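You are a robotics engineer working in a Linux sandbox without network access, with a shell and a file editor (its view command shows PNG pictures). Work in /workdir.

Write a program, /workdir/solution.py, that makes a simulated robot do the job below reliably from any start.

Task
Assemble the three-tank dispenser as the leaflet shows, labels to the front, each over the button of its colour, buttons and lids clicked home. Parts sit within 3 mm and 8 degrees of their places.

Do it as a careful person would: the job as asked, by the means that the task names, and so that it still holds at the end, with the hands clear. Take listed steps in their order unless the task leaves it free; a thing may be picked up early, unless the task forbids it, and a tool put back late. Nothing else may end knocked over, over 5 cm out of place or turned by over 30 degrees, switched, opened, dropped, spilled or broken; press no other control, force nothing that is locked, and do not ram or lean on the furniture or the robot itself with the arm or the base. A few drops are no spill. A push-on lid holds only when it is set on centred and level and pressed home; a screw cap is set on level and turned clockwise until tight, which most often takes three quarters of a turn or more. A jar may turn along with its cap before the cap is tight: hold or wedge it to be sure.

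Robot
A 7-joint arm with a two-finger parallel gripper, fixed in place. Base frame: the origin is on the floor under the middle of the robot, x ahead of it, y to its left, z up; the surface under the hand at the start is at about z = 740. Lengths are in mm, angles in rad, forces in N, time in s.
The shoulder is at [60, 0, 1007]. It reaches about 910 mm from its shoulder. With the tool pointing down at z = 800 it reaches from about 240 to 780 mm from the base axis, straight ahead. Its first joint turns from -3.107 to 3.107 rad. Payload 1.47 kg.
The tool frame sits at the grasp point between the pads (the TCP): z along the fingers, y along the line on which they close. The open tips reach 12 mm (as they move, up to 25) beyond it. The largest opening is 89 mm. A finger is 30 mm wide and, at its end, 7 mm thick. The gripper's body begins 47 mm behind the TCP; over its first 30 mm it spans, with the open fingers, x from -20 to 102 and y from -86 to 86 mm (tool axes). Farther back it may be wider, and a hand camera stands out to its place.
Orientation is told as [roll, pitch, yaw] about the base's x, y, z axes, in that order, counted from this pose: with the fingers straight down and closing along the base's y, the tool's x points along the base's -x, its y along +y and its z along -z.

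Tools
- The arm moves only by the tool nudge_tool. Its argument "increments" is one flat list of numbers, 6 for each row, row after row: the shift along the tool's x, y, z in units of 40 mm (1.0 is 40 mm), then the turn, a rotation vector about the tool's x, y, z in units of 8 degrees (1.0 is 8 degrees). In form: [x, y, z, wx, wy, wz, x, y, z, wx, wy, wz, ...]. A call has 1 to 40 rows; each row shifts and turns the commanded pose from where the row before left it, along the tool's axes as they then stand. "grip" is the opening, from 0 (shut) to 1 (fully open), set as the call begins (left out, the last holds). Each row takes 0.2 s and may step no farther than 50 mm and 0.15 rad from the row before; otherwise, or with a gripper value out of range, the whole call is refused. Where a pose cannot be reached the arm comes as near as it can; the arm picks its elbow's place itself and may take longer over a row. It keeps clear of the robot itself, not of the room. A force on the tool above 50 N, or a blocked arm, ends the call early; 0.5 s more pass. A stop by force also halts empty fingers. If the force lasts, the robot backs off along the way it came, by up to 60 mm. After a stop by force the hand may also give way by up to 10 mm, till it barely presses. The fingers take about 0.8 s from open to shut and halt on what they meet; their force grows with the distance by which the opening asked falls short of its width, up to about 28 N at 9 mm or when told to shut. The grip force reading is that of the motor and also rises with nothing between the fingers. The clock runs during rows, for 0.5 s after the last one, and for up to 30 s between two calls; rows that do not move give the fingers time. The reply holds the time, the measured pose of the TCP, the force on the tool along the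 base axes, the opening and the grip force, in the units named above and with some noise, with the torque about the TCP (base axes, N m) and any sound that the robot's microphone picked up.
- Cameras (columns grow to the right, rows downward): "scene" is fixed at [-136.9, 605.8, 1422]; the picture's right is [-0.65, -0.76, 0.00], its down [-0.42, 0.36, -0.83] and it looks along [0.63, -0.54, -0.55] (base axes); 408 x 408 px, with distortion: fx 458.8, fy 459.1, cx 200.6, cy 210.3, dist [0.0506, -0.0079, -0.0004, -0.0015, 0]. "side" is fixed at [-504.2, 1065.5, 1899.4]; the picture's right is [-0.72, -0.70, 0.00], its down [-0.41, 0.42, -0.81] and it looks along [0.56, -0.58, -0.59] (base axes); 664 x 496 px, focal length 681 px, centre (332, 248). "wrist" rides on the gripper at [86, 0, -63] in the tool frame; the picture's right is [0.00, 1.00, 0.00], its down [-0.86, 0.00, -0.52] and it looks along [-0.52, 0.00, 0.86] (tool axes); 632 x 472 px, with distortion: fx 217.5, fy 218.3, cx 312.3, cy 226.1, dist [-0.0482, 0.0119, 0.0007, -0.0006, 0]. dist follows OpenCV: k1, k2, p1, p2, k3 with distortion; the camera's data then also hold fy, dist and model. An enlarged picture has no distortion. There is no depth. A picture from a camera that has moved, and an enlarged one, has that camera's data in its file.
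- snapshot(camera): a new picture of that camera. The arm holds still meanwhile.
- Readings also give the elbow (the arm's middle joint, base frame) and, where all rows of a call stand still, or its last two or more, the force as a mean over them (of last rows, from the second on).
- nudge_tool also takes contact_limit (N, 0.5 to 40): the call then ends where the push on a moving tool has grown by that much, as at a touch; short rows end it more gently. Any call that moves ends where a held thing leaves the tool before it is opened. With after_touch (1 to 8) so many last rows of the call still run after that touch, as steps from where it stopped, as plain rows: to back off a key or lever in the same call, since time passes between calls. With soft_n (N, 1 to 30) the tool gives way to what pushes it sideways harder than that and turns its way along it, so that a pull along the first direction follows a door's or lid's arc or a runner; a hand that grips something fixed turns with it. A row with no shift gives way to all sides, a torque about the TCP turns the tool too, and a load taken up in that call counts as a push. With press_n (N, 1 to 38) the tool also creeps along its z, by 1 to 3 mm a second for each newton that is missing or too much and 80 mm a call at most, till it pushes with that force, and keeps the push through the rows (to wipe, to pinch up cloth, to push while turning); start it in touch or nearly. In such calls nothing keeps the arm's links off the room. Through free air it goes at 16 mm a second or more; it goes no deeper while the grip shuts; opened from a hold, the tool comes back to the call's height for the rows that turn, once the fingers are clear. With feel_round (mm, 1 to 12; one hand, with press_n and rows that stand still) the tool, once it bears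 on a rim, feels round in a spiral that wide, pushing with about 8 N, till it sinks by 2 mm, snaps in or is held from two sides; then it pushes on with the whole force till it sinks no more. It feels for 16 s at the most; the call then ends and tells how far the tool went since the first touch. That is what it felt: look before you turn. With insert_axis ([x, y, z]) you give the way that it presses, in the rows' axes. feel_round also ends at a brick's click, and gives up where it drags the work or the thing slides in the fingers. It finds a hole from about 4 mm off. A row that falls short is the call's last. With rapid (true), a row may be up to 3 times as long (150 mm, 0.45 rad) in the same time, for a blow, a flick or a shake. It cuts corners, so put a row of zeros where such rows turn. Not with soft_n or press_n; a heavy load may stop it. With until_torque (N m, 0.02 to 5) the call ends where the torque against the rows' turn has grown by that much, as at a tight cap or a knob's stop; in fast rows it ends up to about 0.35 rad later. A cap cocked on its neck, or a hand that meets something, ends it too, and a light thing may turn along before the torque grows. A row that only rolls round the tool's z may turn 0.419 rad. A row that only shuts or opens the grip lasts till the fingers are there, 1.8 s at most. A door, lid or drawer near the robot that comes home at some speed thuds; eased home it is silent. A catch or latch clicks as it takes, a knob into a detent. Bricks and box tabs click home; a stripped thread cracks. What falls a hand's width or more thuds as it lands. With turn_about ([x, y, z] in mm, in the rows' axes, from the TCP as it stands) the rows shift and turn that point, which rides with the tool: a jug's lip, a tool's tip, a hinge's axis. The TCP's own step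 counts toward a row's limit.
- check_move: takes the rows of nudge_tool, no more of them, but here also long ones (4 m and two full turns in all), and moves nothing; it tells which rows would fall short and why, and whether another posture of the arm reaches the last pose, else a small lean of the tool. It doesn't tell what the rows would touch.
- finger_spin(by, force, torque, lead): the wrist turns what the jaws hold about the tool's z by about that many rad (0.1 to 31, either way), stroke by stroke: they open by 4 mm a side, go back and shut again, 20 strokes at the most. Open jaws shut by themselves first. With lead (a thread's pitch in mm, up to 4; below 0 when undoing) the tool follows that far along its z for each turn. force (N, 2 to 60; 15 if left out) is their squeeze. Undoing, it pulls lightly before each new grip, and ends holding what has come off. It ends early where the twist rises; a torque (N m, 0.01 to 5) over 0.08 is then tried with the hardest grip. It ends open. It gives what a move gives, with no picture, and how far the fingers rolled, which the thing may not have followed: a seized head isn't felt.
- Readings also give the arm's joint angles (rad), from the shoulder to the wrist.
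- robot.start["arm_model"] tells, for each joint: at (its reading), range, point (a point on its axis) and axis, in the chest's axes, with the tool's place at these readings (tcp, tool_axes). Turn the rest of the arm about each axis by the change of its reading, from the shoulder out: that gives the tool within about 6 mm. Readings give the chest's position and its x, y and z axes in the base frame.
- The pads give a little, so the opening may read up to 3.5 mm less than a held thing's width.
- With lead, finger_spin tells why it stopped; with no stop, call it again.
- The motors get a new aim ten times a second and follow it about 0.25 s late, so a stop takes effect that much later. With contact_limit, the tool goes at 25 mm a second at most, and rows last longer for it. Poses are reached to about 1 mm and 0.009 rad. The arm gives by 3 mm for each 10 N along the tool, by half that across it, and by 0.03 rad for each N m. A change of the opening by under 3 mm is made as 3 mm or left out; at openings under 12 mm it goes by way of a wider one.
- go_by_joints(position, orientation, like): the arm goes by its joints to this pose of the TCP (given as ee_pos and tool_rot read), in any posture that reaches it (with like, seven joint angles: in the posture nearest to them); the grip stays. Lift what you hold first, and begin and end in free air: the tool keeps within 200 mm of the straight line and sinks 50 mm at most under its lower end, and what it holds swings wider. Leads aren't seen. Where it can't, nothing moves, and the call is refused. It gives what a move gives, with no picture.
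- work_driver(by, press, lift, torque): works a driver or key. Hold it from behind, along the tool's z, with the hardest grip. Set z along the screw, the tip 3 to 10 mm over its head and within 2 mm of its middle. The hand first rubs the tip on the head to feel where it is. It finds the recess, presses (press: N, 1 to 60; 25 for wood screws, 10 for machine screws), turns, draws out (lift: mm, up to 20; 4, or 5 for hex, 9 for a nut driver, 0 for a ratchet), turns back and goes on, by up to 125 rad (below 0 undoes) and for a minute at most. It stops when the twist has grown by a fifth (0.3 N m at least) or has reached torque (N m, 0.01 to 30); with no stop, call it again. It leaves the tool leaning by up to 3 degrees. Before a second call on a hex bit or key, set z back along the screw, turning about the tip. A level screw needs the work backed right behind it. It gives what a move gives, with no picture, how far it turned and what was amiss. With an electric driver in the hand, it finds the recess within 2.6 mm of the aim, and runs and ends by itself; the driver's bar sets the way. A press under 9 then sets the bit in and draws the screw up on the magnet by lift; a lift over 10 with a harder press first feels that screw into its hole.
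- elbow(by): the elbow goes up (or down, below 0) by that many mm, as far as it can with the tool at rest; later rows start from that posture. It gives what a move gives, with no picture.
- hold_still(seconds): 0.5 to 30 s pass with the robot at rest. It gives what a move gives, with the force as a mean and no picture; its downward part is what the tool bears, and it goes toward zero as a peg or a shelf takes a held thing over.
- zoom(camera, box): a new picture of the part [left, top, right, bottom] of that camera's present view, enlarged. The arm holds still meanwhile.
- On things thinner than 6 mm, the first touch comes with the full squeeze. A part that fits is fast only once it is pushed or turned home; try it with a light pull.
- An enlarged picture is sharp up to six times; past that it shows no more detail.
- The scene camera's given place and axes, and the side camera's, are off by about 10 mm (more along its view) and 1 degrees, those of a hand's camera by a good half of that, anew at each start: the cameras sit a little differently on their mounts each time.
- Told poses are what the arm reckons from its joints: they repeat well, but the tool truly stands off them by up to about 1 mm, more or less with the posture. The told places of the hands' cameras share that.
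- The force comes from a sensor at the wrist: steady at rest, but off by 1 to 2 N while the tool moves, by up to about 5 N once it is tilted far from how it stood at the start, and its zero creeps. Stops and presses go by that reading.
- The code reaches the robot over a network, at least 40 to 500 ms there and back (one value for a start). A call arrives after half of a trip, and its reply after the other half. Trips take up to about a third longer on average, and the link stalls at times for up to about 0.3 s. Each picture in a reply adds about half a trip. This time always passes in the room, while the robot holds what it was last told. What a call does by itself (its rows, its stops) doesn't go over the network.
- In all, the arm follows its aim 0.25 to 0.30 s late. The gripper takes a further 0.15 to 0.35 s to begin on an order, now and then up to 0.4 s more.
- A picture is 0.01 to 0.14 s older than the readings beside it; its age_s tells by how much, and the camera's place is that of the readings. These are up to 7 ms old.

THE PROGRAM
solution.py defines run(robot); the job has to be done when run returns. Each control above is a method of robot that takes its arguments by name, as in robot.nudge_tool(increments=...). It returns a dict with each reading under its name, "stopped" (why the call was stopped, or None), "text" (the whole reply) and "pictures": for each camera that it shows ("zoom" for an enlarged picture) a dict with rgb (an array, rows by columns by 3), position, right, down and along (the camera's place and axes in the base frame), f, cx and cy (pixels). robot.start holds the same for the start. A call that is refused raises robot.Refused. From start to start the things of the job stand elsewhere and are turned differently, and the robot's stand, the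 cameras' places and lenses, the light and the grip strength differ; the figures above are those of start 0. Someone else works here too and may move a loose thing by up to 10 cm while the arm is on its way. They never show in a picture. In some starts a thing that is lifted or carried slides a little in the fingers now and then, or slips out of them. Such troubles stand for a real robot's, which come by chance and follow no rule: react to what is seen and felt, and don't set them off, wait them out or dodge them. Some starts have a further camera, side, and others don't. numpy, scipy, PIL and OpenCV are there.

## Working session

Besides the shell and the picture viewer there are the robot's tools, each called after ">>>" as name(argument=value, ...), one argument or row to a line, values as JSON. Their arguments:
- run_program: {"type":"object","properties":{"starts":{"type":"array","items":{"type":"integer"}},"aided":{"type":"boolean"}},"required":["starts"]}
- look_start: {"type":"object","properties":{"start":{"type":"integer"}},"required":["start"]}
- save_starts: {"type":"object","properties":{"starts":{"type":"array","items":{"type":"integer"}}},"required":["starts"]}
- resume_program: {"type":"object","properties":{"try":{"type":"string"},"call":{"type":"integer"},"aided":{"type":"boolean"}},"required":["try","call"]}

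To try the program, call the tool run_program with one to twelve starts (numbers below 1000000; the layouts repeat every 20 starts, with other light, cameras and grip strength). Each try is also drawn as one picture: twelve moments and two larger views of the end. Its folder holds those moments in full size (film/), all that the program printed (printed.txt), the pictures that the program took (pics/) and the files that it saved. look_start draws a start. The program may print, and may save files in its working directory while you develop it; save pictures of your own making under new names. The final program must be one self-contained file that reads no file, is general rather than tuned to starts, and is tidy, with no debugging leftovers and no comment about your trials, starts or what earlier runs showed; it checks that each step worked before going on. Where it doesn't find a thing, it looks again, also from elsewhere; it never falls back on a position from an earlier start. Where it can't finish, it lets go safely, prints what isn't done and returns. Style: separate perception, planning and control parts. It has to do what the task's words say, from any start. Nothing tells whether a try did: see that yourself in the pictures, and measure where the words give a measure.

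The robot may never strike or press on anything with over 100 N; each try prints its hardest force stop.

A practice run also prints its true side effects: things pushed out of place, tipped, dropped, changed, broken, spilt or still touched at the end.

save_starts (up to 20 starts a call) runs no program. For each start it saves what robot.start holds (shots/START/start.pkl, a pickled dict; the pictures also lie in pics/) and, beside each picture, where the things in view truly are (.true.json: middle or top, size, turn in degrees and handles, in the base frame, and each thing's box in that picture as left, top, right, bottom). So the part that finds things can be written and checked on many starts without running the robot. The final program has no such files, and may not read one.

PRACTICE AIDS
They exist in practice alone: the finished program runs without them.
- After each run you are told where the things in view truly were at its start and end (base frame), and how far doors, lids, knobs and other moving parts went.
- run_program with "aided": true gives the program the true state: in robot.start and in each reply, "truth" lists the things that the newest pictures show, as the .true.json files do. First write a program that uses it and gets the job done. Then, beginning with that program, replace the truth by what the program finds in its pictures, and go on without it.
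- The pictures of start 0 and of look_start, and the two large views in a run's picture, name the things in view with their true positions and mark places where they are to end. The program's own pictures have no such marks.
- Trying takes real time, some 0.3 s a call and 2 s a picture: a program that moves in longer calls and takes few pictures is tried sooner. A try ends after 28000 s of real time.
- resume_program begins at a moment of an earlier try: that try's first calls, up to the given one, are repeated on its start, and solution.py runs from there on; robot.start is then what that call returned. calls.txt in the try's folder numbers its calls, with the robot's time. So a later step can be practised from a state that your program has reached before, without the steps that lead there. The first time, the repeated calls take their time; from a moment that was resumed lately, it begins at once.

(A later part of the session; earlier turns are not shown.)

```bash
cd /workdir; cat src/50_planning.py
```

```text
# ======================================================================================
# Planning: postures, clearances, grasps and routes
# ======================================================================================

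ELBOW_PULL = np.array([0, 0, 0.25, 0, 1.0, 0, 0])   # how hard each joint is drawn toward its middle
FREE_AIR = 115.0     # the height over the table at which the hand clears all loose parts
OVER_FALLEN = 65.0   # the height at which a load clears parts that have fallen
CARRY_GAP = 27.0     # how far a load keeps above known things
TILTS = (0, -8, 8, -16, 16, -24, -30)   # the hand's tilts that are tried for a grasp, in degrees


class Kinematics:
    """The arm's model, for telling what it reaches and which way round the hand has to turn."""

    def __init__(self, start):
        model, chest = start["arm_model"], shift(*start["chest position"])
        chest[:3, :3] = np.array(start["chest axes"]).T
        self.zero, self.limits = np.array(model["at"]), np.array(model["range"]).T
        self.points = apply(chest, model["point"])
        self.axes = np.array(model["axis"]) @ chest[:3, :3].T
        self.axes /= np.linalg.norm(self.axes, axis=1, keepdims=True)
        self.tool = chest @ shift(*model["tcp"])
        self.tool[:3, :3] = Rotation.from_matrix(
            chest[:3, :3] @ np.array(model["tool_axes"]).T).as_matrix()
        self.shoulder = self.points[0]

    def forward(self, angles):
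        """Tool poses, joint points and joint axes for rows of joint angles."""
        count = len(angles)
        vectors = (angles - self.zero)[..., None] * self.axes
        turns = Rotation.from_rotvec(vectors.reshape(-1, 3)).as_matrix().reshape(count, 7, 3, 3)
        chain, step = np.tile(np.eye(4), (2, count, 1, 1))
        points, axes = np.empty((2, count, 7, 3))
        for joint, (point, axis) in enumerate(zip(self.points, self.axes)):
            points[:, joint] = chain[:, :3, :3] @ point + chain[:, :3, 3]
            axes[:, joint] = chain[:, :3, :3] @ axis
            step[:, :3, :3], step[:, :3, 3] = turns[:, joint], point - turns[:, joint] @ point
            chain = chain @ step
        return chain @ self.tool, points, axes

    def pose_at(self, posture):
        return self.forward(posture[None])[0][0]

    def solve(self, poses, seeds, rounds=24):
        """Joint angles from these seeds for these poses, and how awkward each is (inf: no reach)."""
        poses, angles = np.array(poses), np.array(seeds, float)
        low, high = self.limits
        for firmness in np.geomspace(30, 3e4, rounds):
            tools, points, axes = self.forward(angles)
            twisted = poses[:, :3, :3] @ tools[:, :3, :3].transpose(0, 2, 1)
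            error = np.c_[(poses - tools)[:, :3, 3] / 300, Rotation.from_matrix(twisted).as_rotvec()]
            slopes = np.dstack([np.cross(axes, tools[:, None, :3, 3] - points) / 300, axes])
            strain = angles.clip(low + 0.45, high - 0.45) - angles
            matrix = firmness * slopes @ slopes.transpose(0, 2, 1)
            matrix += np.eye(7) * (0.5 + ELBOW_PULL + 12 * (strain != 0))[:, None]
            vector = firmness * slopes @ error[..., None]
            vector += (12 * strain - ELBOW_PULL * angles)[..., None]
            step = np.linalg.solve(matrix, vector)[..., 0]
            angles += step / np.maximum(np.abs(step).max(1, keepdims=True) / 0.35, 1)
        strain = np.abs(angles.clip(low + 0.45, high - 0.45) - angles)
        reached = (np.linalg.norm(error, axis=1) < 4e-3) & (strain.max(1) < 0.3) & (angles[:, 5] > -0.7)
        return angles, np.where(reached, 3 * strain.sum(1) + 0.5 * np.abs(angles[:, 4]), np.inf)

    def bearing(self, points):
        return np.arctan2(points[..., 1] - self.shoulder[1], points[..., 0] - self.shoulder[0])

    def roll(self, poses, near=0.0):
        """About the last joint's angle with the elbow upright, wound as near as can be to a given one."""
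        yaw = np.arctan2(-poses[..., 0, 1], poses[..., 1, 1])
        return near + wrap(self.bearing(poses[..., :3, 3]) - yaw + np.pi - near)

    def postures(self, poses):
        """For each pose two elbow-up postures, with the last joint wound either way, and their costs."""
        poses = np.array(poses)
        bearing, roll = self.bearing(poses[:, :3, 3]), self.roll(poses)
        seeds = np.tile([0, 0, 0, 1.3, 0, 1.3, 0], (2, len(poses), 1))
        seeds[..., 6] = roll, roll - 2 * np.pi * np.sign(roll)
        swivel = 2 * (seeds[..., 6] - seeds[..., 6].clip(-2.6, 2.6)).clip(-0.5, 0.5)
        seeds[..., 0], seeds[..., 2], seeds[..., 4] = bearing - swivel, swivel, 0.6 * swivel
        angles, cost = self.solve(np.concatenate([poses, poses]), seeds.reshape(-1, 7))
        return angles.reshape(2, -1, 7), cost.reshape(2, -1)

    def costs(self, poses):
        """How awkward each pose is at best; inf where it is out of reach."""
        return self.postures(poses)[1].min(0)

    def plain_postures(self, bearing, now):
        """Postures with the upper arm and the tool upright, high over the table."""
        return [np.array([bearing + aside, 0, 0, bend, 0, np.pi - bend, np.clip(now[6], -1.6, 1.6)])
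                for bend in (1.85, 1.5) for aside in (0.35, 0.6, 0.0, 0.85)]


@functools.lru_cache(maxsize=None)
def skin(piece, spacing=7.0):
    """Points spread over a solid piece's surface."""
    points = [piece.points]
    for corners in piece.points[ConvexHull(piece.points).simplices]:
        count = int(np.linalg.norm(corners - np.roll(corners, 1, 0), axis=1).max() / spacing) + 1
        parts = [(i, j, count - i - j) for i in range(count + 1) for j in range(count + 1 - i)]
        points.append(np.array(parts) @ corners / count)
    points = np.concatenate(points)
    points = points[np.unique((points / spacing * 1.5).round(), axis=0, return_index=True)[1]]
    return points + piece.radius * np.sign(points - piece.points.mean(0))


def shape_points(shape):
    return np.concatenate([skin(piece) for piece in shape if piece.solid])


def hand_points(gap, held=None):
    """Points on the hand and on what it holds (a shape and its pose), in the tool's axes."""
    points = [skin(piece, 12.0 if piece in HAND_BODY else 6.0) for piece in hand_shape(gap)]
    return np.concatenate(points + ([apply(held[1], shape_points(held[0]))] if held else []))


class Obstacles:
    """Placed shapes, ready for distance checks."""

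    def __init__(self, placed):
        self.pieces = []
        for shape, pose in placed:
            for piece in shape:
                if piece.solid:
                    corners = apply(pose, piece.points)
                    self.pieces.append((piece.planes @ inverse(pose), corners.min(0) - piece.radius,
                                        corners.max(0) + piece.radius))

    def clearance(self, points, least=30.0):
        """The least distance of the points from the shapes, up to a limit."""
        low, high = points.min(0), points.max(0)
        for planes, near, far in self.pieces:
            if least > 0 and (near - least < high).all() and (far + least > low).all():
                close = points[((points > near - least) & (points < far + least)).all(1)]
                if len(close):
                    least = min(least, (close @ planes[:, :3].T + planes[:, 3]).max(1).min())
        return least

    def along(self, poses, points, least=30.0, step=20.0):
        """The same for points that are carried along straight lines through the poses."""
        least = self.clearance(apply(poses[-1], points), least)
        for a, b in zip(poses, poses[1:]):
            for part in np.linspace(0, 1, int(apart(a, b) / step) + 1, endpoint=False):
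                least = self.clearance(apply(between(a, b, part), points), least)
        return least


class Relief:
    """The height of the highest thing over each cell of the table and of the room round it."""

    CELL, CORNER, SIZE = 4.0, np.array([-500.0, -1200.0]), (425, 600)

    def __init__(self, placed, floor):
        self.heights = np.full(self.SIZE, floor, np.float32)
        for planes, near, far in Obstacles(placed).pieces:
            low, high = (self.cell_of(corner).clip(0, self.SIZE) for corner in (near, far + self.CELL))
            cells = np.stack(np.meshgrid(*map(np.arange, low, high), indexing="ij"), -1)
            rooms = -((cells + 0.5) * self.CELL + self.CORNER) @ planes[:, :2].T - planes[:, 3]
            steep = np.where(planes[:, 2] < 0, -1, 1) * np.maximum(np.abs(planes[:, 2]), 1e-6)
            tops, bottoms = (rooms / steep)[..., steep > 0].min(-1), (rooms / steep)[..., steep < 0].max(-1)
            patch = self.heights[low[0]:high[0], low[1]:high[1]]
            patch[:] = np.maximum(patch, np.where(tops >= bottoms, tops, floor))

    def cell_of(self, points):
        return ((points[..., :2] - self.CORNER) / self.CELL).astype(int)

    def widened(self, margin):
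        relief, size = copy.copy(self), 2 * round(margin / self.CELL) + 1
        relief.heights = cv2.dilate(self.heights, cv2.getStructuringElement(cv2.MORPH_ELLIPSE, (size, size)))
        return relief

    def lift(self, clouds):
        """How far each cloud of points has to be raised to lie on top of everything."""
        cells = self.cell_of(clouds).clip(0, np.array(self.SIZE) - 1)
        return (self.heights[cells[..., 0], cells[..., 1]] - clouds[..., 2]).max(-1)


class Course:
    """The hand's way between two poses by two corners: x, y and the part of the turn done there."""

    PARTS = np.linspace(0, 1, 97)

    def __init__(self, kinematics, scene, start, goal, rolls, points, load, height):
        self.kinematics, self.table, self.rolls, self.load = kinematics, scene.table, rolls, load
        self.start, self.goal = start, goal
        self.swing = np.diff(kinematics.bearing(np.array([start, goal])[:, :3, 3]))[0] - (rolls[1] - rolls[0])
        self.tip = untwist(inverse(start) @ turn(z=-self.swing) @ goal)[3:]
        self.sweep = 110 * np.hypot(self.swing, np.linalg.norm(self.tip))
        self.turns = np.array([self.turned(part)[:3, :3] for part in self.PARTS])
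        keep = np.unique(np.concatenate([underside(points @ self.turns[k].T) for k in (0, 48, -1)]))
        self.bodies = (points[keep] @ self.turns.transpose(0, 2, 1)).astype(np.float32)
        relief = Relief(scene.fixtures() + [thing.placed for thing in scene.loose], scene.table.height)
        self.tight, self.wide = relief.widened(4), relief.widened(14 if load is not None else 24)
        self.least = self.table.height + height - self.bodies[..., 2].min(1)

    def turned(self, part):
        return turn(z=part * self.swing) @ shift(*-self.start[:3, 3]) @ self.start @ turn(*part * self.tip)

    def track(self, corners):
        """Rows of x, y, z and the part of the turn along a way, and what that way costs."""
        corners = np.vstack([[*self.start[:2, 3], 0], corners, [*self.goal[:2, 3], 1]])
        marks = np.r_[0, np.cumsum(np.linalg.norm(np.diff(corners, axis=0) * (1, 1, self.sweep), axis=1))]
        along = np.linspace(0, marks[-1], int(marks[-1] / 10) + 2)
        x, y, part = (np.interp(along, marks, column) for column in corners.T)
        which = (part * (len(self.PARTS) - 1)).round().astype(int)
        clouds = self.bodies[which] + np.c_[x, y, 0 * x][:, None].astype(np.float32)
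        tight, wide = self.tight.lift(clouds), self.wide.lift(clouds)
        near_end = np.minimum(along, along[-1] - along) < 28
        end = np.where(along < 28, 0, -1)
        level = np.array([self.start[2, 3], self.goal[2, 3]])[end]
        tight = np.where(near_end & (tight[end] > level + 400), level, tight)   # it starts or ends by a wall
        narrow = wide > tight + 130
        z = np.where(narrow | near_end, tight, wide)
        z = np.maximum(z + (CARRY_GAP if self.load is not None else 25), self.least[which])
        z[[0, -1]] = np.maximum(z[[0, -1]], (self.start[2, 3], self.goal[2, 3]))
        z = (z - (2.0 if self.load is not None else 0.8) * np.abs(along - along[:, None])).max(1)
        rows = np.c_[x, y, z, part]
        rows = np.vstack([[*self.start[:3, 3], 0], rows, [*self.goal[:3, 3], 1]])
        price = 1 + self.risk(rows, self.turns[np.r_[0, which, -1]]) + 25 * np.r_[0, narrow, 0]
        return rows, self.lengths(rows) @ (price[1:] + price[:-1]) / 2

    def lengths(self, rows):
        """About how far the hand moves from row to row."""
        return np.linalg.norm(np.diff(rows, axis=0) * (1, 1, 1, self.sweep), axis=1)

    def risk(self, rows, turns):
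        """What speaks against each place: the arm's limits, and how far a load would fall."""
        kinematics, places = self.kinematics, rows[:, :3]
        wrist = places - 270 * turns[:, :, 2] - kinematics.shoulder
        bearing = kinematics.bearing(places)
        roll = self.rolls[0] + bearing - bearing[0] - rows[:, 3] * self.swing
        risk = 0
        for value, limit in ((np.linalg.norm(wrist, axis=1), 660), (100 * np.abs(roll), 300),
                             (-np.linalg.norm(wrist[:, :2], axis=1), -300),
                             (-np.linalg.norm((places - kinematics.shoulder)[:, :2], axis=1), -300)):
            risk = risk + (value - max(limit, value[0], value[-1])).clip(0)
        if self.load is not None:
            middle = places + turns @ self.load.mean(0)
            fall = places[:, 2] + (turns[:, 2] @ self.load.T).min(1) - self.table.height
            risk += fall.clip(0) / 25 + (50 + fall.clip(0, 80) - self.table.inside(middle)).clip(0) / 15
        return risk

    def best(self):
        """The poses of the cheapest way that a search finds."""
        ends = np.array([[*self.start[:2, 3], 0], [*self.goal[:2, 3], 1]])
        corners = np.linspace(*ends, 4)[1:3]
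        rows, cost = self.track(corners)
        if self.load is None and cost <= 1.3 * (apart(self.start, self.goal) + self.sweep) + 300:
            return self.paced(rows)
        chance = np.random.default_rng(0)
        for spread in np.geomspace(1, 0.06, 400):
            change = chance.normal(size=(2, 3)) * (160, 160, 0.6) * spread
            moved = corners + change * (chance.random((2, 1)) < 0.75)
            moved[:, 2] = np.sort(moved[:, 2].clip(0, 1))
            other, price = self.track(moved)
            if price < cost - 1:
                corners, rows, cost = moved, other, price
        return self.paced(rows)

    def paced(self, rows):
        """Poses along a way, one for each step of the arm; a load is carried more slowly."""
        pace = np.maximum((self.lengths(rows) + 1e-6) / (32 if self.load is None else 15),
                          np.diff(rows[:, 3]) * self.sweep / 14)
        times = np.r_[0, np.cumsum(pace)]
        moments = np.unique(np.concatenate([np.linspace(times[a], times[b], int(times[b] - times[a]) + 2)
                                            for a, b in ((0, 1), (1, -2), (-2, -1))]))[1:]
        return [shift(*row[:3]) @ self.turned(row[3])
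                for row in np.transpose([np.interp(moments, times, column) for column in rows.T])]
< truncated lines 268-326 >
...across=(32, 0, 4)),
    "tank": Handling(width=50, tips=65, middle=(0, 77), yaws=(0, 90, -90, 180), seat=(0, 118),
                     entry=((0, 37), (0, 15)), rim=10, press=(39, 0, 90), across=(50, 0, 65)),
    "lid": Handling(width=17.5, tips=12, middle=(0, 19), yaws=ANY_YAW, seat=(0, 201),
                    entry=((0, 22), (0, 12)), rim=7, press=(0, 0, 25), across=(51, 0, 9), clicks=True)}
BUTTON_LENGTHWISE = replace(HANDLING["button"], width=32, middle=(6, 13), yaws=(90, -90))


def seat_of(kind, bay, housing):
    x, z = HANDLING[kind].seat
    return housing @ shift(x, BAY_Y[bay], z)


def way_in(kind, seat):
    """A part's poses on its way in: hovering, just before the seat, and home."""
    return [seat @ shift(x, 0, z) for x, z in HANDLING[kind].entry] + [seat]


def hand_at(how, yaw, tilt, aside):
    """The hand's pose in a part's axes; aside is how far the pads' middle is off the part's."""
    x, z = how.middle
    pose = hand_pose((x, 0, z), yaw, tilt) @ shift(aside)
    sink = (pose[2, 3] - how.tips - 15 * abs(np.sin(tilt))) / np.cos(tilt)
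    return pose @ shift(z=sink - finger_reach(how.width))


def hand_on(kind, yaw, tilt):
    """The usual hand on a part. A tilted hand takes a low part with its lower corner."""
    return hand_at(HANDLING[kind], yaw, tilt, np.clip(tilt / deg(16), -1, 1) * 6 * (kind in ("ring", "lid")))


def headroom(hand, width):
    """How far the hand stays over the plane z = 0. Its body counts as lower than it is."""
    points = hand_points(width + 14)
    return (apply(hand, points)[:, 2] - 9 * (points[:, 2] < -25)).min()


@functools.lru_cache(maxsize=None)
def hands_across(kind, tilt):
    """The hand's poses, in a fallen part's axes, that take it across its y axis; the most upright first."""
    (width, x, z), rest, hands = HANDLING[kind].across, resting(kind, tilt), []
    own = apply(rest, shape_points(SHAPES[kind]))
    for slant, yaw in itertools.product(sorted(range(-48, 69, 6), key=abs), (0, np.pi)):
        hand = hand_pose(apply(rest, (x, 0, z)), yaw, deg(slant))
        inside = apply(inverse(hand), own)
        inside = inside[(np.abs(inside[:, 0]) < 17) & (np.abs(inside[:, 1]) > 10)]
        hand = hand @ shift(z=min(10, 35 + inside[:, 2].min()) - finger_reach(width))
        lift = max(2 - headroom(hand, width), 0)
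        if lift < 10:
            hands.append(inverse(rest) @ shift(z=lift) @ hand)
    return hands


def righted(tilt):
    """The tilt at which a fallen part is set down next: a quarter turn is as much as the hand can do."""
    return int(np.sign(tilt) * max(abs(tilt) - 90, 0))


def righting_hands(kind, tilt):
    """Those hands across a fallen part that can bring it lowest over the table once it is turned."""
    hands, rest = hands_across(kind, tilt), resting(kind, righted(tilt))
    rooms = [min(headroom(rest @ hand, HANDLING[kind].across[0]), 0) for hand in hands]
    return [hand for hand, room in zip(hands, rooms) if room > max(rooms) - 3.5]


def next_hand(kind, tilt):
    """The hand's pose with which a part that rests at this tilt is best taken up again."""
    if tilt and tilt in RESTS[kind]:
        return righting_hands(kind, tilt)[0]
    return inverse(resting(kind, tilt)) @ hand_on(kind, 0, 0)


@dataclass
class Grasp:
    """A way to take a thing: the opening for it, and the loose things that have to go first."""
    thing: Thing
    part: np.ndarray    # the thing's pose, turned within its symmetry to face the hand
    hand: np.ndarray    # the hand's pose in these axes
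    width: float
    cost: float
    gap: float = 0.0
    in_way: list = field(default_factory=list)

    @property
    def pose(self):
        return self.part @ self.hand


def grasps_on(thing, hands=hands_across):
    """All the ways to take a thing."""
    kind, how, period = thing.kind, HANDLING[thing.kind], deg(RESTS[thing.kind][thing.tilt])
    if thing.tilt:
        rest = resting(kind, thing.tilt)
        parts = [thing.ground @ turn(z=spin) @ rest for spin in np.arange(0, 6.2, period)]
        return [Grasp(thing, part, hand, how.across[0], 2 * lean(part @ hand @ FINGERS_DOWN))
                for part in parts for hand in hands(kind, thing.tilt)]
    grasps = []
    for yaw, tilt in itertools.product(deg(how.yaws), deg(TILTS)):
        aside = yaw if kind == "tank" else wrap(yaw, period) if period else 0.0
        cost = abs(tilt) * (3 + (tilt > 0)) + (1.0 if kind == "tank" else 0.7) * min(abs(aside), 1.5)
        part = thing.pose @ turn(z=yaw - aside)
        grasps.append(Grasp(thing, part, hand_on(kind, aside, tilt), how.width, cost))
    return grasps


def tight_grasps(thing):
    """More ways to take an upright thing in a tight spot. They serve only to move it from there."""
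    if thing.tilt:
        return []
    kind, grasps = thing.kind, []
    top = corners_of(SHAPES[kind])[:, 2].max()
    for how in [HANDLING[kind]] + [BUTTON_LENGTHWISE] * (kind == "button"):
        yaws = range(0, 360, 5) if how.yaws is ANY_YAW else how.yaws
        for yaw, tilt, aside in itertools.product(deg(yaws), deg(range(-36, 21, 4)), (-8, 0, 8)):
            if top - how.tips - (15 - aside * np.sign(tilt)) * np.tan(abs(tilt)) > 1.7:
                cost = 3 * abs(tilt) + abs(aside) / 10
                grasps.append(Grasp(thing, thing.pose, hand_at(how, yaw, tilt, aside), how.width, cost))
    return grasps


class Planner:
    """Chooses grasps, places for setting things down, and courses."""

    def __init__(self, kinematics, scene):
        self.kinematics, self.scene = kinematics, scene
        self.tried = []   # the hand's poses at earlier grasps, which are not taken again so readily

    def room_at(self, pose, gap):
        """How far the hand keeps from everything at this pose, up to a limit."""
        placed = self.scene.fixtures() + [thing.placed for thing in self.scene.loose]
        return Obstacles(placed).clearance(apply(pose, hand_points(gap)), 40.0)

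    def struck(self, poses, points, spare, but=None):
        """The loose things that points come near on their way through these poses."""
        return [thing for thing in self.scene.loose if thing is not but
                and Obstacles([thing.placed]).along(poses, points, spare) < spare]

    def can_insert(self, kind, hand, seat):
        """Tells whether a hand that holds a part like this has reach and room to put it in."""
        poses = [pose @ hand for pose in way_in(kind, seat)]
        poses.insert(0, shift(z=50) @ poses[0])
        points = hand_points(HANDLING[kind].width + 9)
        if kind == "button" and apply(hand, points)[:, 2].min() > 9:
            return False   # the pads have to bear on it in line with its stem
        return (np.isfinite(self.kinematics.costs(poses)).all()
                and Obstacles(self.scene.fixtures()).along(poses, points, 5.0) > 0.5)

    def can_fit(self, kind, seat):
        """Tells whether any usual hand could put a part in this seat."""
        return any(self.can_insert(kind, hand_on(kind, 0, tilt), seat) for tilt in deg(TILTS))

    def choose(self, options, suits=lambda grasp: True):
        """The best of some grasps on one thing, with its opening and the loose things in its way."""
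        if not options:
            return None
        thing, poses = options[0].thing, np.array([option.pose for option in options])
        costs = np.maximum(self.kinematics.costs(poses), self.kinematics.costs(shift(z=FREE_AIR) @ poses))
        for option, pose, cost in zip(options, poses, costs):
            option.cost += 0.5 * cost + 3 * sum(
                apart(pose, other) < 25 and np.linalg.norm(untwist(inverse(other) @ pose)[3:]) < deg(25)
                for other in self.tried)
        fixed = Obstacles(self.scene.fixtures())
        loose = Obstacles([other.placed for other in self.scene.loose if other is not thing])
        best = None
        for option in sorted(options, key=lambda option: option.cost):
            if option.cost >= (best.cost if best else np.inf):
                break
            path = [shift(z=FREE_AIR) @ option.pose, shift(z=4) @ option.pose]
            for spare, extra in ((14, 0.0), (8, 0.6)):
                points = hand_points(option.width + spare)
                room = fixed.along(path, points, 16.0)
                if room < 3.5:
                    continue
                near = loose.along(path, points, room)
                in_way = self.struck(path, points, 3.5, thing) if near < 3.5 else []
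                cost = option.cost + extra + (16 - max(near, 3.5)) ** 2 / 80 + 4 * len(in_way)
                if cost < (best.cost if best else np.inf) and suits(option):
                    best = replace(option, cost=cost, gap=option.width + spare, in_way=in_way)
                if near >= 16:
                    break
        return best

    def grasp_for_seat(self, thing, seat):
        """The best grasp from which an upright part can be put in its seat."""
        kind, roll = thing.kind, self.kinematics.roll
        options = [option for option in grasps_on(thing) if kind == "tank" or option.hand[1, 1] > 0]
        for option in options:
            option.cost += 0.125 * abs(roll(option.pose) - roll(seat @ option.hand))
        grasp = self.choose(options, lambda option: self.can_insert(kind, option.hand, seat))
        if grasp:
            points = hand_points(HANDLING[kind].width + 9, (SHAPES[kind], inverse(grasp.hand)))
            poses = [pose @ grasp.hand for pose in way_in(kind, seat)]
            grasp.in_way += self.struck([shift(z=FREE_AIR) @ poses[0], *poses], points, 7.0, thing)
            grasp.in_way += self.contents(thing)
        return grasp

    def contents(self, thing):
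        """What has fallen into a tray."""
        if thing.kind != "tray":
            return []
        return self.struck([thing.pose @ shift(z=5)], skin(SHAPES["tray"][0]), 0.1, thing)

    def grasp_for_righting(self, thing):
        """The best free grasp with which a fallen part can be turned toward upright and set down."""
        grasp = self.choose(grasps_on(thing, righting_hands))
        if grasp and not grasp.in_way and next(self.free_spots(thing, grasp.hand, righted(thing.tilt)), None):
            return grasp
        return None

    def grasp_for_clearing(self, things):
        """A free grasp on one of these things, or else on something that hinders taking them."""
        queue = list(things)
        for options in (grasps_on, tight_grasps):
            for thing in queue:
                grasp = self.choose(options(thing))
                if grasp and not grasp.in_way:
                    return grasp
                queue += [other for other in (grasp.in_way if grasp else ()) if other not in queue]
        return None

    def free_spots(self, thing, hand, tilt, keep_free=()):
        """Yields the thing at places where this hand can set it down at a tilt, to be taken up again."""
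        scene, rest = self.scene, resting(thing.kind, tilt)
        placed = scene.fixtures() + [other.placed for other in scene.loose if other is not thing]
        size = 60.0 if thing.kind == "tray" else 35.0
        spots = scene.table.grid(15.0).reshape(-1, 3)
        reach = np.linalg.norm((spots - self.kinematics.shoulder)[:, :2], axis=1)
        spots = spots[(reach > 340) & (reach < 660) & (scene.table.inside(spots) > size)]
        room = np.min([depth_in(other, apply(inverse(pose), spots + z * UP))
                       for other, pose in [*placed, *keep_free] for z in (4, 36)], 0)
        cost = np.linalg.norm(spots - thing.pose[:3, 3], axis=1) / 12 - room.clip(None, size + 45)
        cost -= scene.table.inside(spots).clip(None, 90) / 2
        obstacles, reserved = Obstacles(placed), Obstacles(keep_free)
        own = apply(rest, shape_points(SHAPES[thing.kind]))
        how, hands = HANDLING[thing.kind], [rest @ hand, rest @ next_hand(thing.kind, tilt)]
        fingers = hand_points(max(how.width + 30, how.across[0] + 14 if thing.tilt else 0))
        bodies = [own, *(apply(pose, fingers) for pose in hands)]
        yaws = [0, 35, -35, 70, -70] + [105, -105, 140, -140, 180] * bool(thing.tilt)
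        cost[room < size] = np.inf
        for _ in range(120):
            if np.isinf(cost.min(initial=np.inf)):
                return
            spot = spots[cost.argmin()]
            cost[np.linalg.norm(spots - spot, axis=1) < 25] = np.inf
            for yaw in deg(yaws):
                ground = shift(*spot) @ turn(z=heading(scene.table.axes) + yaw)
                path = [shift(z=FREE_AIR) @ ground, ground]
                stops = [stop @ pose for stop in path for pose in hands]
                if (scene.table.inside(apply(ground, own)).min() > 12
                        and reserved.clearance(apply(ground, own), 10.0) >= 10
                        and all(obstacles.along(path, points, 12.0) >= 12 for points in bodies)
                        and self.kinematics.costs(stops).max() < 1.6):
                    yield replace(thing, pose=ground @ rest, tilt=tilt)
                    break

    def joint_way(self, now, points, chance):
        """Postures that lead the empty hand to a plain one, as far from everything as a search finds."""
        kinematics, scene = self.kinematics, self.scene
        obstacles = Obstacles(scene.fixtures() + [scene.layer(FREE_AIR - 20)])
        low, high = kinematics.limits
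        best, most = [], 0.0
        for goal in kinematics.plain_postures(heading(scene.table.axes), now) * 10:
            via = ((now + goal) / 2 + 0.4 * chance.normal(size=7)).clip(low + 0.25, high - 0.25)
            way = np.r_[np.linspace(now, via, 21)[1:], np.linspace(via, goal, 21)[1:]]
            room = 130.0
            for tool, joints in zip(*kinematics.forward(way)[:2]):
                if room > most:
                    room = min(obstacles.clearance(apply(tool, points), room),
                               obstacles.clearance(joints[3:], room + 60) - 60)
            if room > max(most, 30.0):
                best, most = list(way[4::5]), room
        return best

    def courses(self, start, goal, now, points, load, sure):
        """Yields poses that lead the hand from start to goal, for each way to wind the last joint.

        An empty hand stays above everything loose. A load (its points in the tool's axes) is
        carried no higher than the things in its way ask for, if it is sure where these are.
        """
        height = FREE_AIR if load is None else 0.0 if sure else OVER_FALLEN
        postures, costs = (values[:, 0] for values in self.kinematics.postures([goal]))
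        for index in np.argsort(costs + 0.25 * np.abs(postures - now).max(1)):
            if np.isfinite(costs[index]):
                rolls = self.kinematics.roll(start, now[6]), self.kinematics.roll(goal, postures[index, 6])
                yield Course(self.kinematics, self.scene, start, goal, rolls, points, load, height).best()
```

```bash
cd /workdir; cat src/60_control.py; cat src/00_head.py
```

```text
# ======================================================================================
# Control: the arm and its camera
# ======================================================================================

class Trouble(Exception):
    """A step did not go as planned."""


class NoWay(Trouble):
    """The arm can't get to a pose."""


class Missing(Trouble):
    """A part is nowhere to be found."""


# What can end a step: a trouble, or numbers that go wrong on a picture with nothing to fit in it.
MISHAPS = (Trouble, ValueError, LookupError, ArithmeticError, RuntimeError, cv2.error)


class Arm:
    """Moves the hand, and keeps track of the pose that it was last told to take."""

    def __init__(self, robot):
        self.robot, self.clicks, self.loaded, self.asked_gap = robot, 0, False, FULL_GAP
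        self._read(robot.start)
        self.aim = self.pose.copy()

    def _read(self, reply):
        self.gap, self.angles = reply["finger_gap"], np.array(reply["joint angles"])
        self.force, self.moment = np.array(reply.get("mean force", reply["force"])), np.array(reply["moment"])
        self.pose = shift(*reply["ee_pos"])
        self.pose[:3, :3] = Rotation.from_euler("xyz", reply["tool_rot"]).as_matrix()
        self.pose = self.pose @ FINGERS_DOWN
        self.clicks += any(word in str(reply.get("heard", "")) for word in ("snap", "click"))

    def _call(self, control, aim, **arguments):
        """Runs a control that should end at the aim. Gives the reason if it ended early."""
        try:
            reply = getattr(self.robot, control)(**arguments)
        except self.robot.Refused as refusal:
            raise NoWay(str(refusal)) from refusal
        self._read(reply)
        short = "out of reach" in reply["text"]
        self.aim = self.pose.copy() if reply["stopped"] or short else aim.copy()
        if short:
            raise NoWay("the arm fell short of its aim")
        return reply["stopped"]

    def _rows(self, poses):
        steps = [untwist(inverse(a) @ b) for a, b in zip([self.aim, *poses], poses)]
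        return (np.array(steps) / np.repeat([40.0, deg(8)], 3)).ravel().tolist()

    def _nudge(self, poses, **options):
        for first in range(0, len(poses), 40):
            some = poses[first:first + 40]
            stopped = self._call("nudge_tool", some[-1], increments=self._rows(some), **options)
            if stopped:
                return stopped
        return None

    def _line(self, target, step):
        angle = np.linalg.norm(untwist(inverse(self.aim) @ target)[3:])
        count = int(max(apart(self.aim, target) / step, angle / 0.1)) + 1
        return [between(self.aim, target, (k + 1) / count) for k in range(count)]

    @property
    def wrist_flipped(self):
        """Tells whether the wrist is bent over backward, where it soon runs out of range."""
        return self.angles[5] < -0.7 or abs(self.angles[4]) > 2

    def reaches(self, course, then=()):
        """Tells whether the arm, as it stands, can follow a course and then go to some more poses."""
        some = course[::-(len(course) // (40 - len(then)) + 1)][::-1] + list(then)
        try:
            return "every row is in reach" in self.robot.check_move(increments=self._rows(some))["text"]
        except self.robot.Refused:
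            return False

    def follow(self, poses):
        stopped = self._nudge(poses)
        if stopped:
            raise Trouble(stopped)

    def move(self, target, step=20.0, rest=0):
        """Goes along a straight line, and stands still for some rows."""
        for _ in range(3):
            stopped = self._nudge(self._line(target, step) + [target] * rest)
            if not stopped:
                return
            tips_came_off = "left the tool" in stopped and not self.loaded   # off what they had pressed
            if not tips_came_off:
                break
        raise Trouble(stopped)

    def feel(self, target, limit=5.0, step=4.0):
        """Goes slowly along a straight line. Tells whether it was stopped on the way."""
        return bool(self._nudge(self._line(target, step), contact_limit=limit))

    def approach(self, target):
        """Goes slowly to a pose that should be free."""
        if self.feel(target, 6.0, 8.0):
            raise Trouble("the hand met something on its way")

    def settle(self, target, within=0.5, free=UP):
        """Corrects the aim until the hand is at the target; along one direction less exactly."""
        for _ in range(3):
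            error = untwist(inverse(self.pose) @ target)
            off = self.pose[:3, :3] @ error[:3]
            if np.linalg.norm(off - 0.5 * free * (off @ free)) < within and np.linalg.norm(error[3:]) < 0.013:
                break
            self.move(self.aim @ twist(error * (1.0 if np.linalg.norm(off) > 2 else 0.6)))

    def push(self, way, step, unloaded):
        """Pushes on by a step and gives way to side forces. Gives the force against the way."""
        load = self.force - unloaded
        side = load - way * (load @ way)
        self.move(shift(*way * step + (0.2 * side).clip(-1.5, 1.5)) @ self.aim, rest=2)
        return -(self.force - unloaded) @ way

    def feel_round(self, way):
        """Feels round for the opening with what the hand holds."""
        self._nudge([self.aim] * 2, press_n=10, feel_round=4, insert_axis=(way @ self.aim[:3, :3]).tolist())
        self.aim = self.pose.copy()

    def relax(self, unloaded):
        """Eases off until the hand hardly bears on anything."""
        for _ in range(5):
            load = self.force - unloaded
            if np.linalg.norm(load) < 4:
                break
            self.move(between(self.aim, self.pose, 0.8) if np.linalg.norm(load) > 10
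                      else shift(*0.25 * load) @ self.aim, rest=2)

    def grip(self, gap):
        self._nudge([self.aim], grip=float(np.clip(gap / FULL_GAP, 0, 1)))
        self.asked_gap, self.loaded = gap, gap == 0 and self.gap > 2

    def ease_grip(self, widest):
        """Goes from the full squeeze to a light one, without letting go."""
        if self.asked_gap == 0:
            self.grip(min(self.gap - 2.5, widest))
            self.loaded = True

    def rest(self):
        """Stands still and gives the force. Stops leave the aim in doubt: a free hand tells it anew."""
        self._nudge([self.aim] * 2)
        if np.linalg.norm(self.force) < 6 and apart(self.aim, self.pose) > 1.5:
            LOG("  resync", (self.pose - self.aim)[:3, 3])
            self.aim = self.pose.copy()
        return self.force

    def swing(self, pose, posture):
        """Goes to a pose by the joints. The shoulder only turns along while the elbow is out to one side."""
        if abs(self.angles[1]) < 0.2 and abs(self.angles[0] - posture[0]) > 0.6:
            self._call("elbow", self.aim, by=-30)
        angles = Rotation.from_matrix((pose @ FINGERS_DOWN)[:3, :3]).as_euler("xyz")
        stopped = self._call("go_by_joints", pose, position=pose[:3, 3].tolist(),
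                             orientation=angles.tolist(), like=posture.tolist())
        if stopped:
            raise Trouble(stopped)


class Camera:
    """Takes the wrist camera's pictures."""

    def __init__(self, arm):
        self.arm, self.rig = arm, Rig()
        self.lens = arm.robot.start["pictures"]["wrist"]
        self.size = np.array(self.lens["rgb"].shape[1::-1])

    def view(self, picture):
        return View(picture, self.rig, self.arm.pose, self.arm.gap)

    def whole(self):
        return self.view(self.arm.robot.snapshot(camera="wrist")["pictures"]["wrist"])

    def part(self, middle, times):
        """A picture that is enlarged so many times about a pixel."""
        half = self.size / 2 / np.clip(times, 1, 6)
        middle = np.clip(middle, half, self.size - half)
        corners = np.r_[middle - half, middle + half].round().astype(int)
        return self.view(self.arm.robot.zoom(camera="wrist", box=corners.tolist())["pictures"]["zoom"])

    def halves(self):
        """Two enlarged pictures of what the gripper leaves in sight."""
        return [self.part(self.size * (x, 0.37), 2) for x in (0.26, 0.74)]

    def close(self, points, margin=8.0):
        """An enlarged picture that holds these points, with a margin in mm."""
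        local = apply(inverse(self.arm.pose @ self.rig.place @ self.rig.mount), points)
        depth = local[:, 2:].clip(40)
        flat = (local[:, :2] / depth).clip(-1.5, 1.5)
        flat *= 1 + self.lens["dist"][0] * (flat ** 2).sum(1, keepdims=True)
        low, high = (flat - margin / depth).min(0), (flat + margin / depth).max(0)
        middle = (low + high) / 2 * self.lens["f"] + (self.lens["cx"], self.lens["cy"])
        return self.part(middle, (self.size / (high - low) / self.lens["f"]).min())


"""Assembles the three-tank dispenser: tray, buttons, valves, seal rings, tanks and lids.

The wrist camera surveys the table, and the known shapes of the housing, the leaflet and the parts
are fitted to the edges in its pictures. Each part is then gripped, measured in the fingers, guided
in by touch and looked at in its seat. A step that goes wrong is tried again after a new survey.

Parts of this file: geometry and shapes, perception, planning, control, and the job itself.
Lengths are in mm, angles in rad, forces in N. Poses are 4 x 4 matrices in the base frame.
"""
import contextlib
import copy
import functools
import itertools
from dataclasses import dataclass, field, replace

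import cv2
import numpy as np
from scipy import ndimage
from scipy.spatial import ConvexHull
from scipy.spatial.transform import Rotation
```

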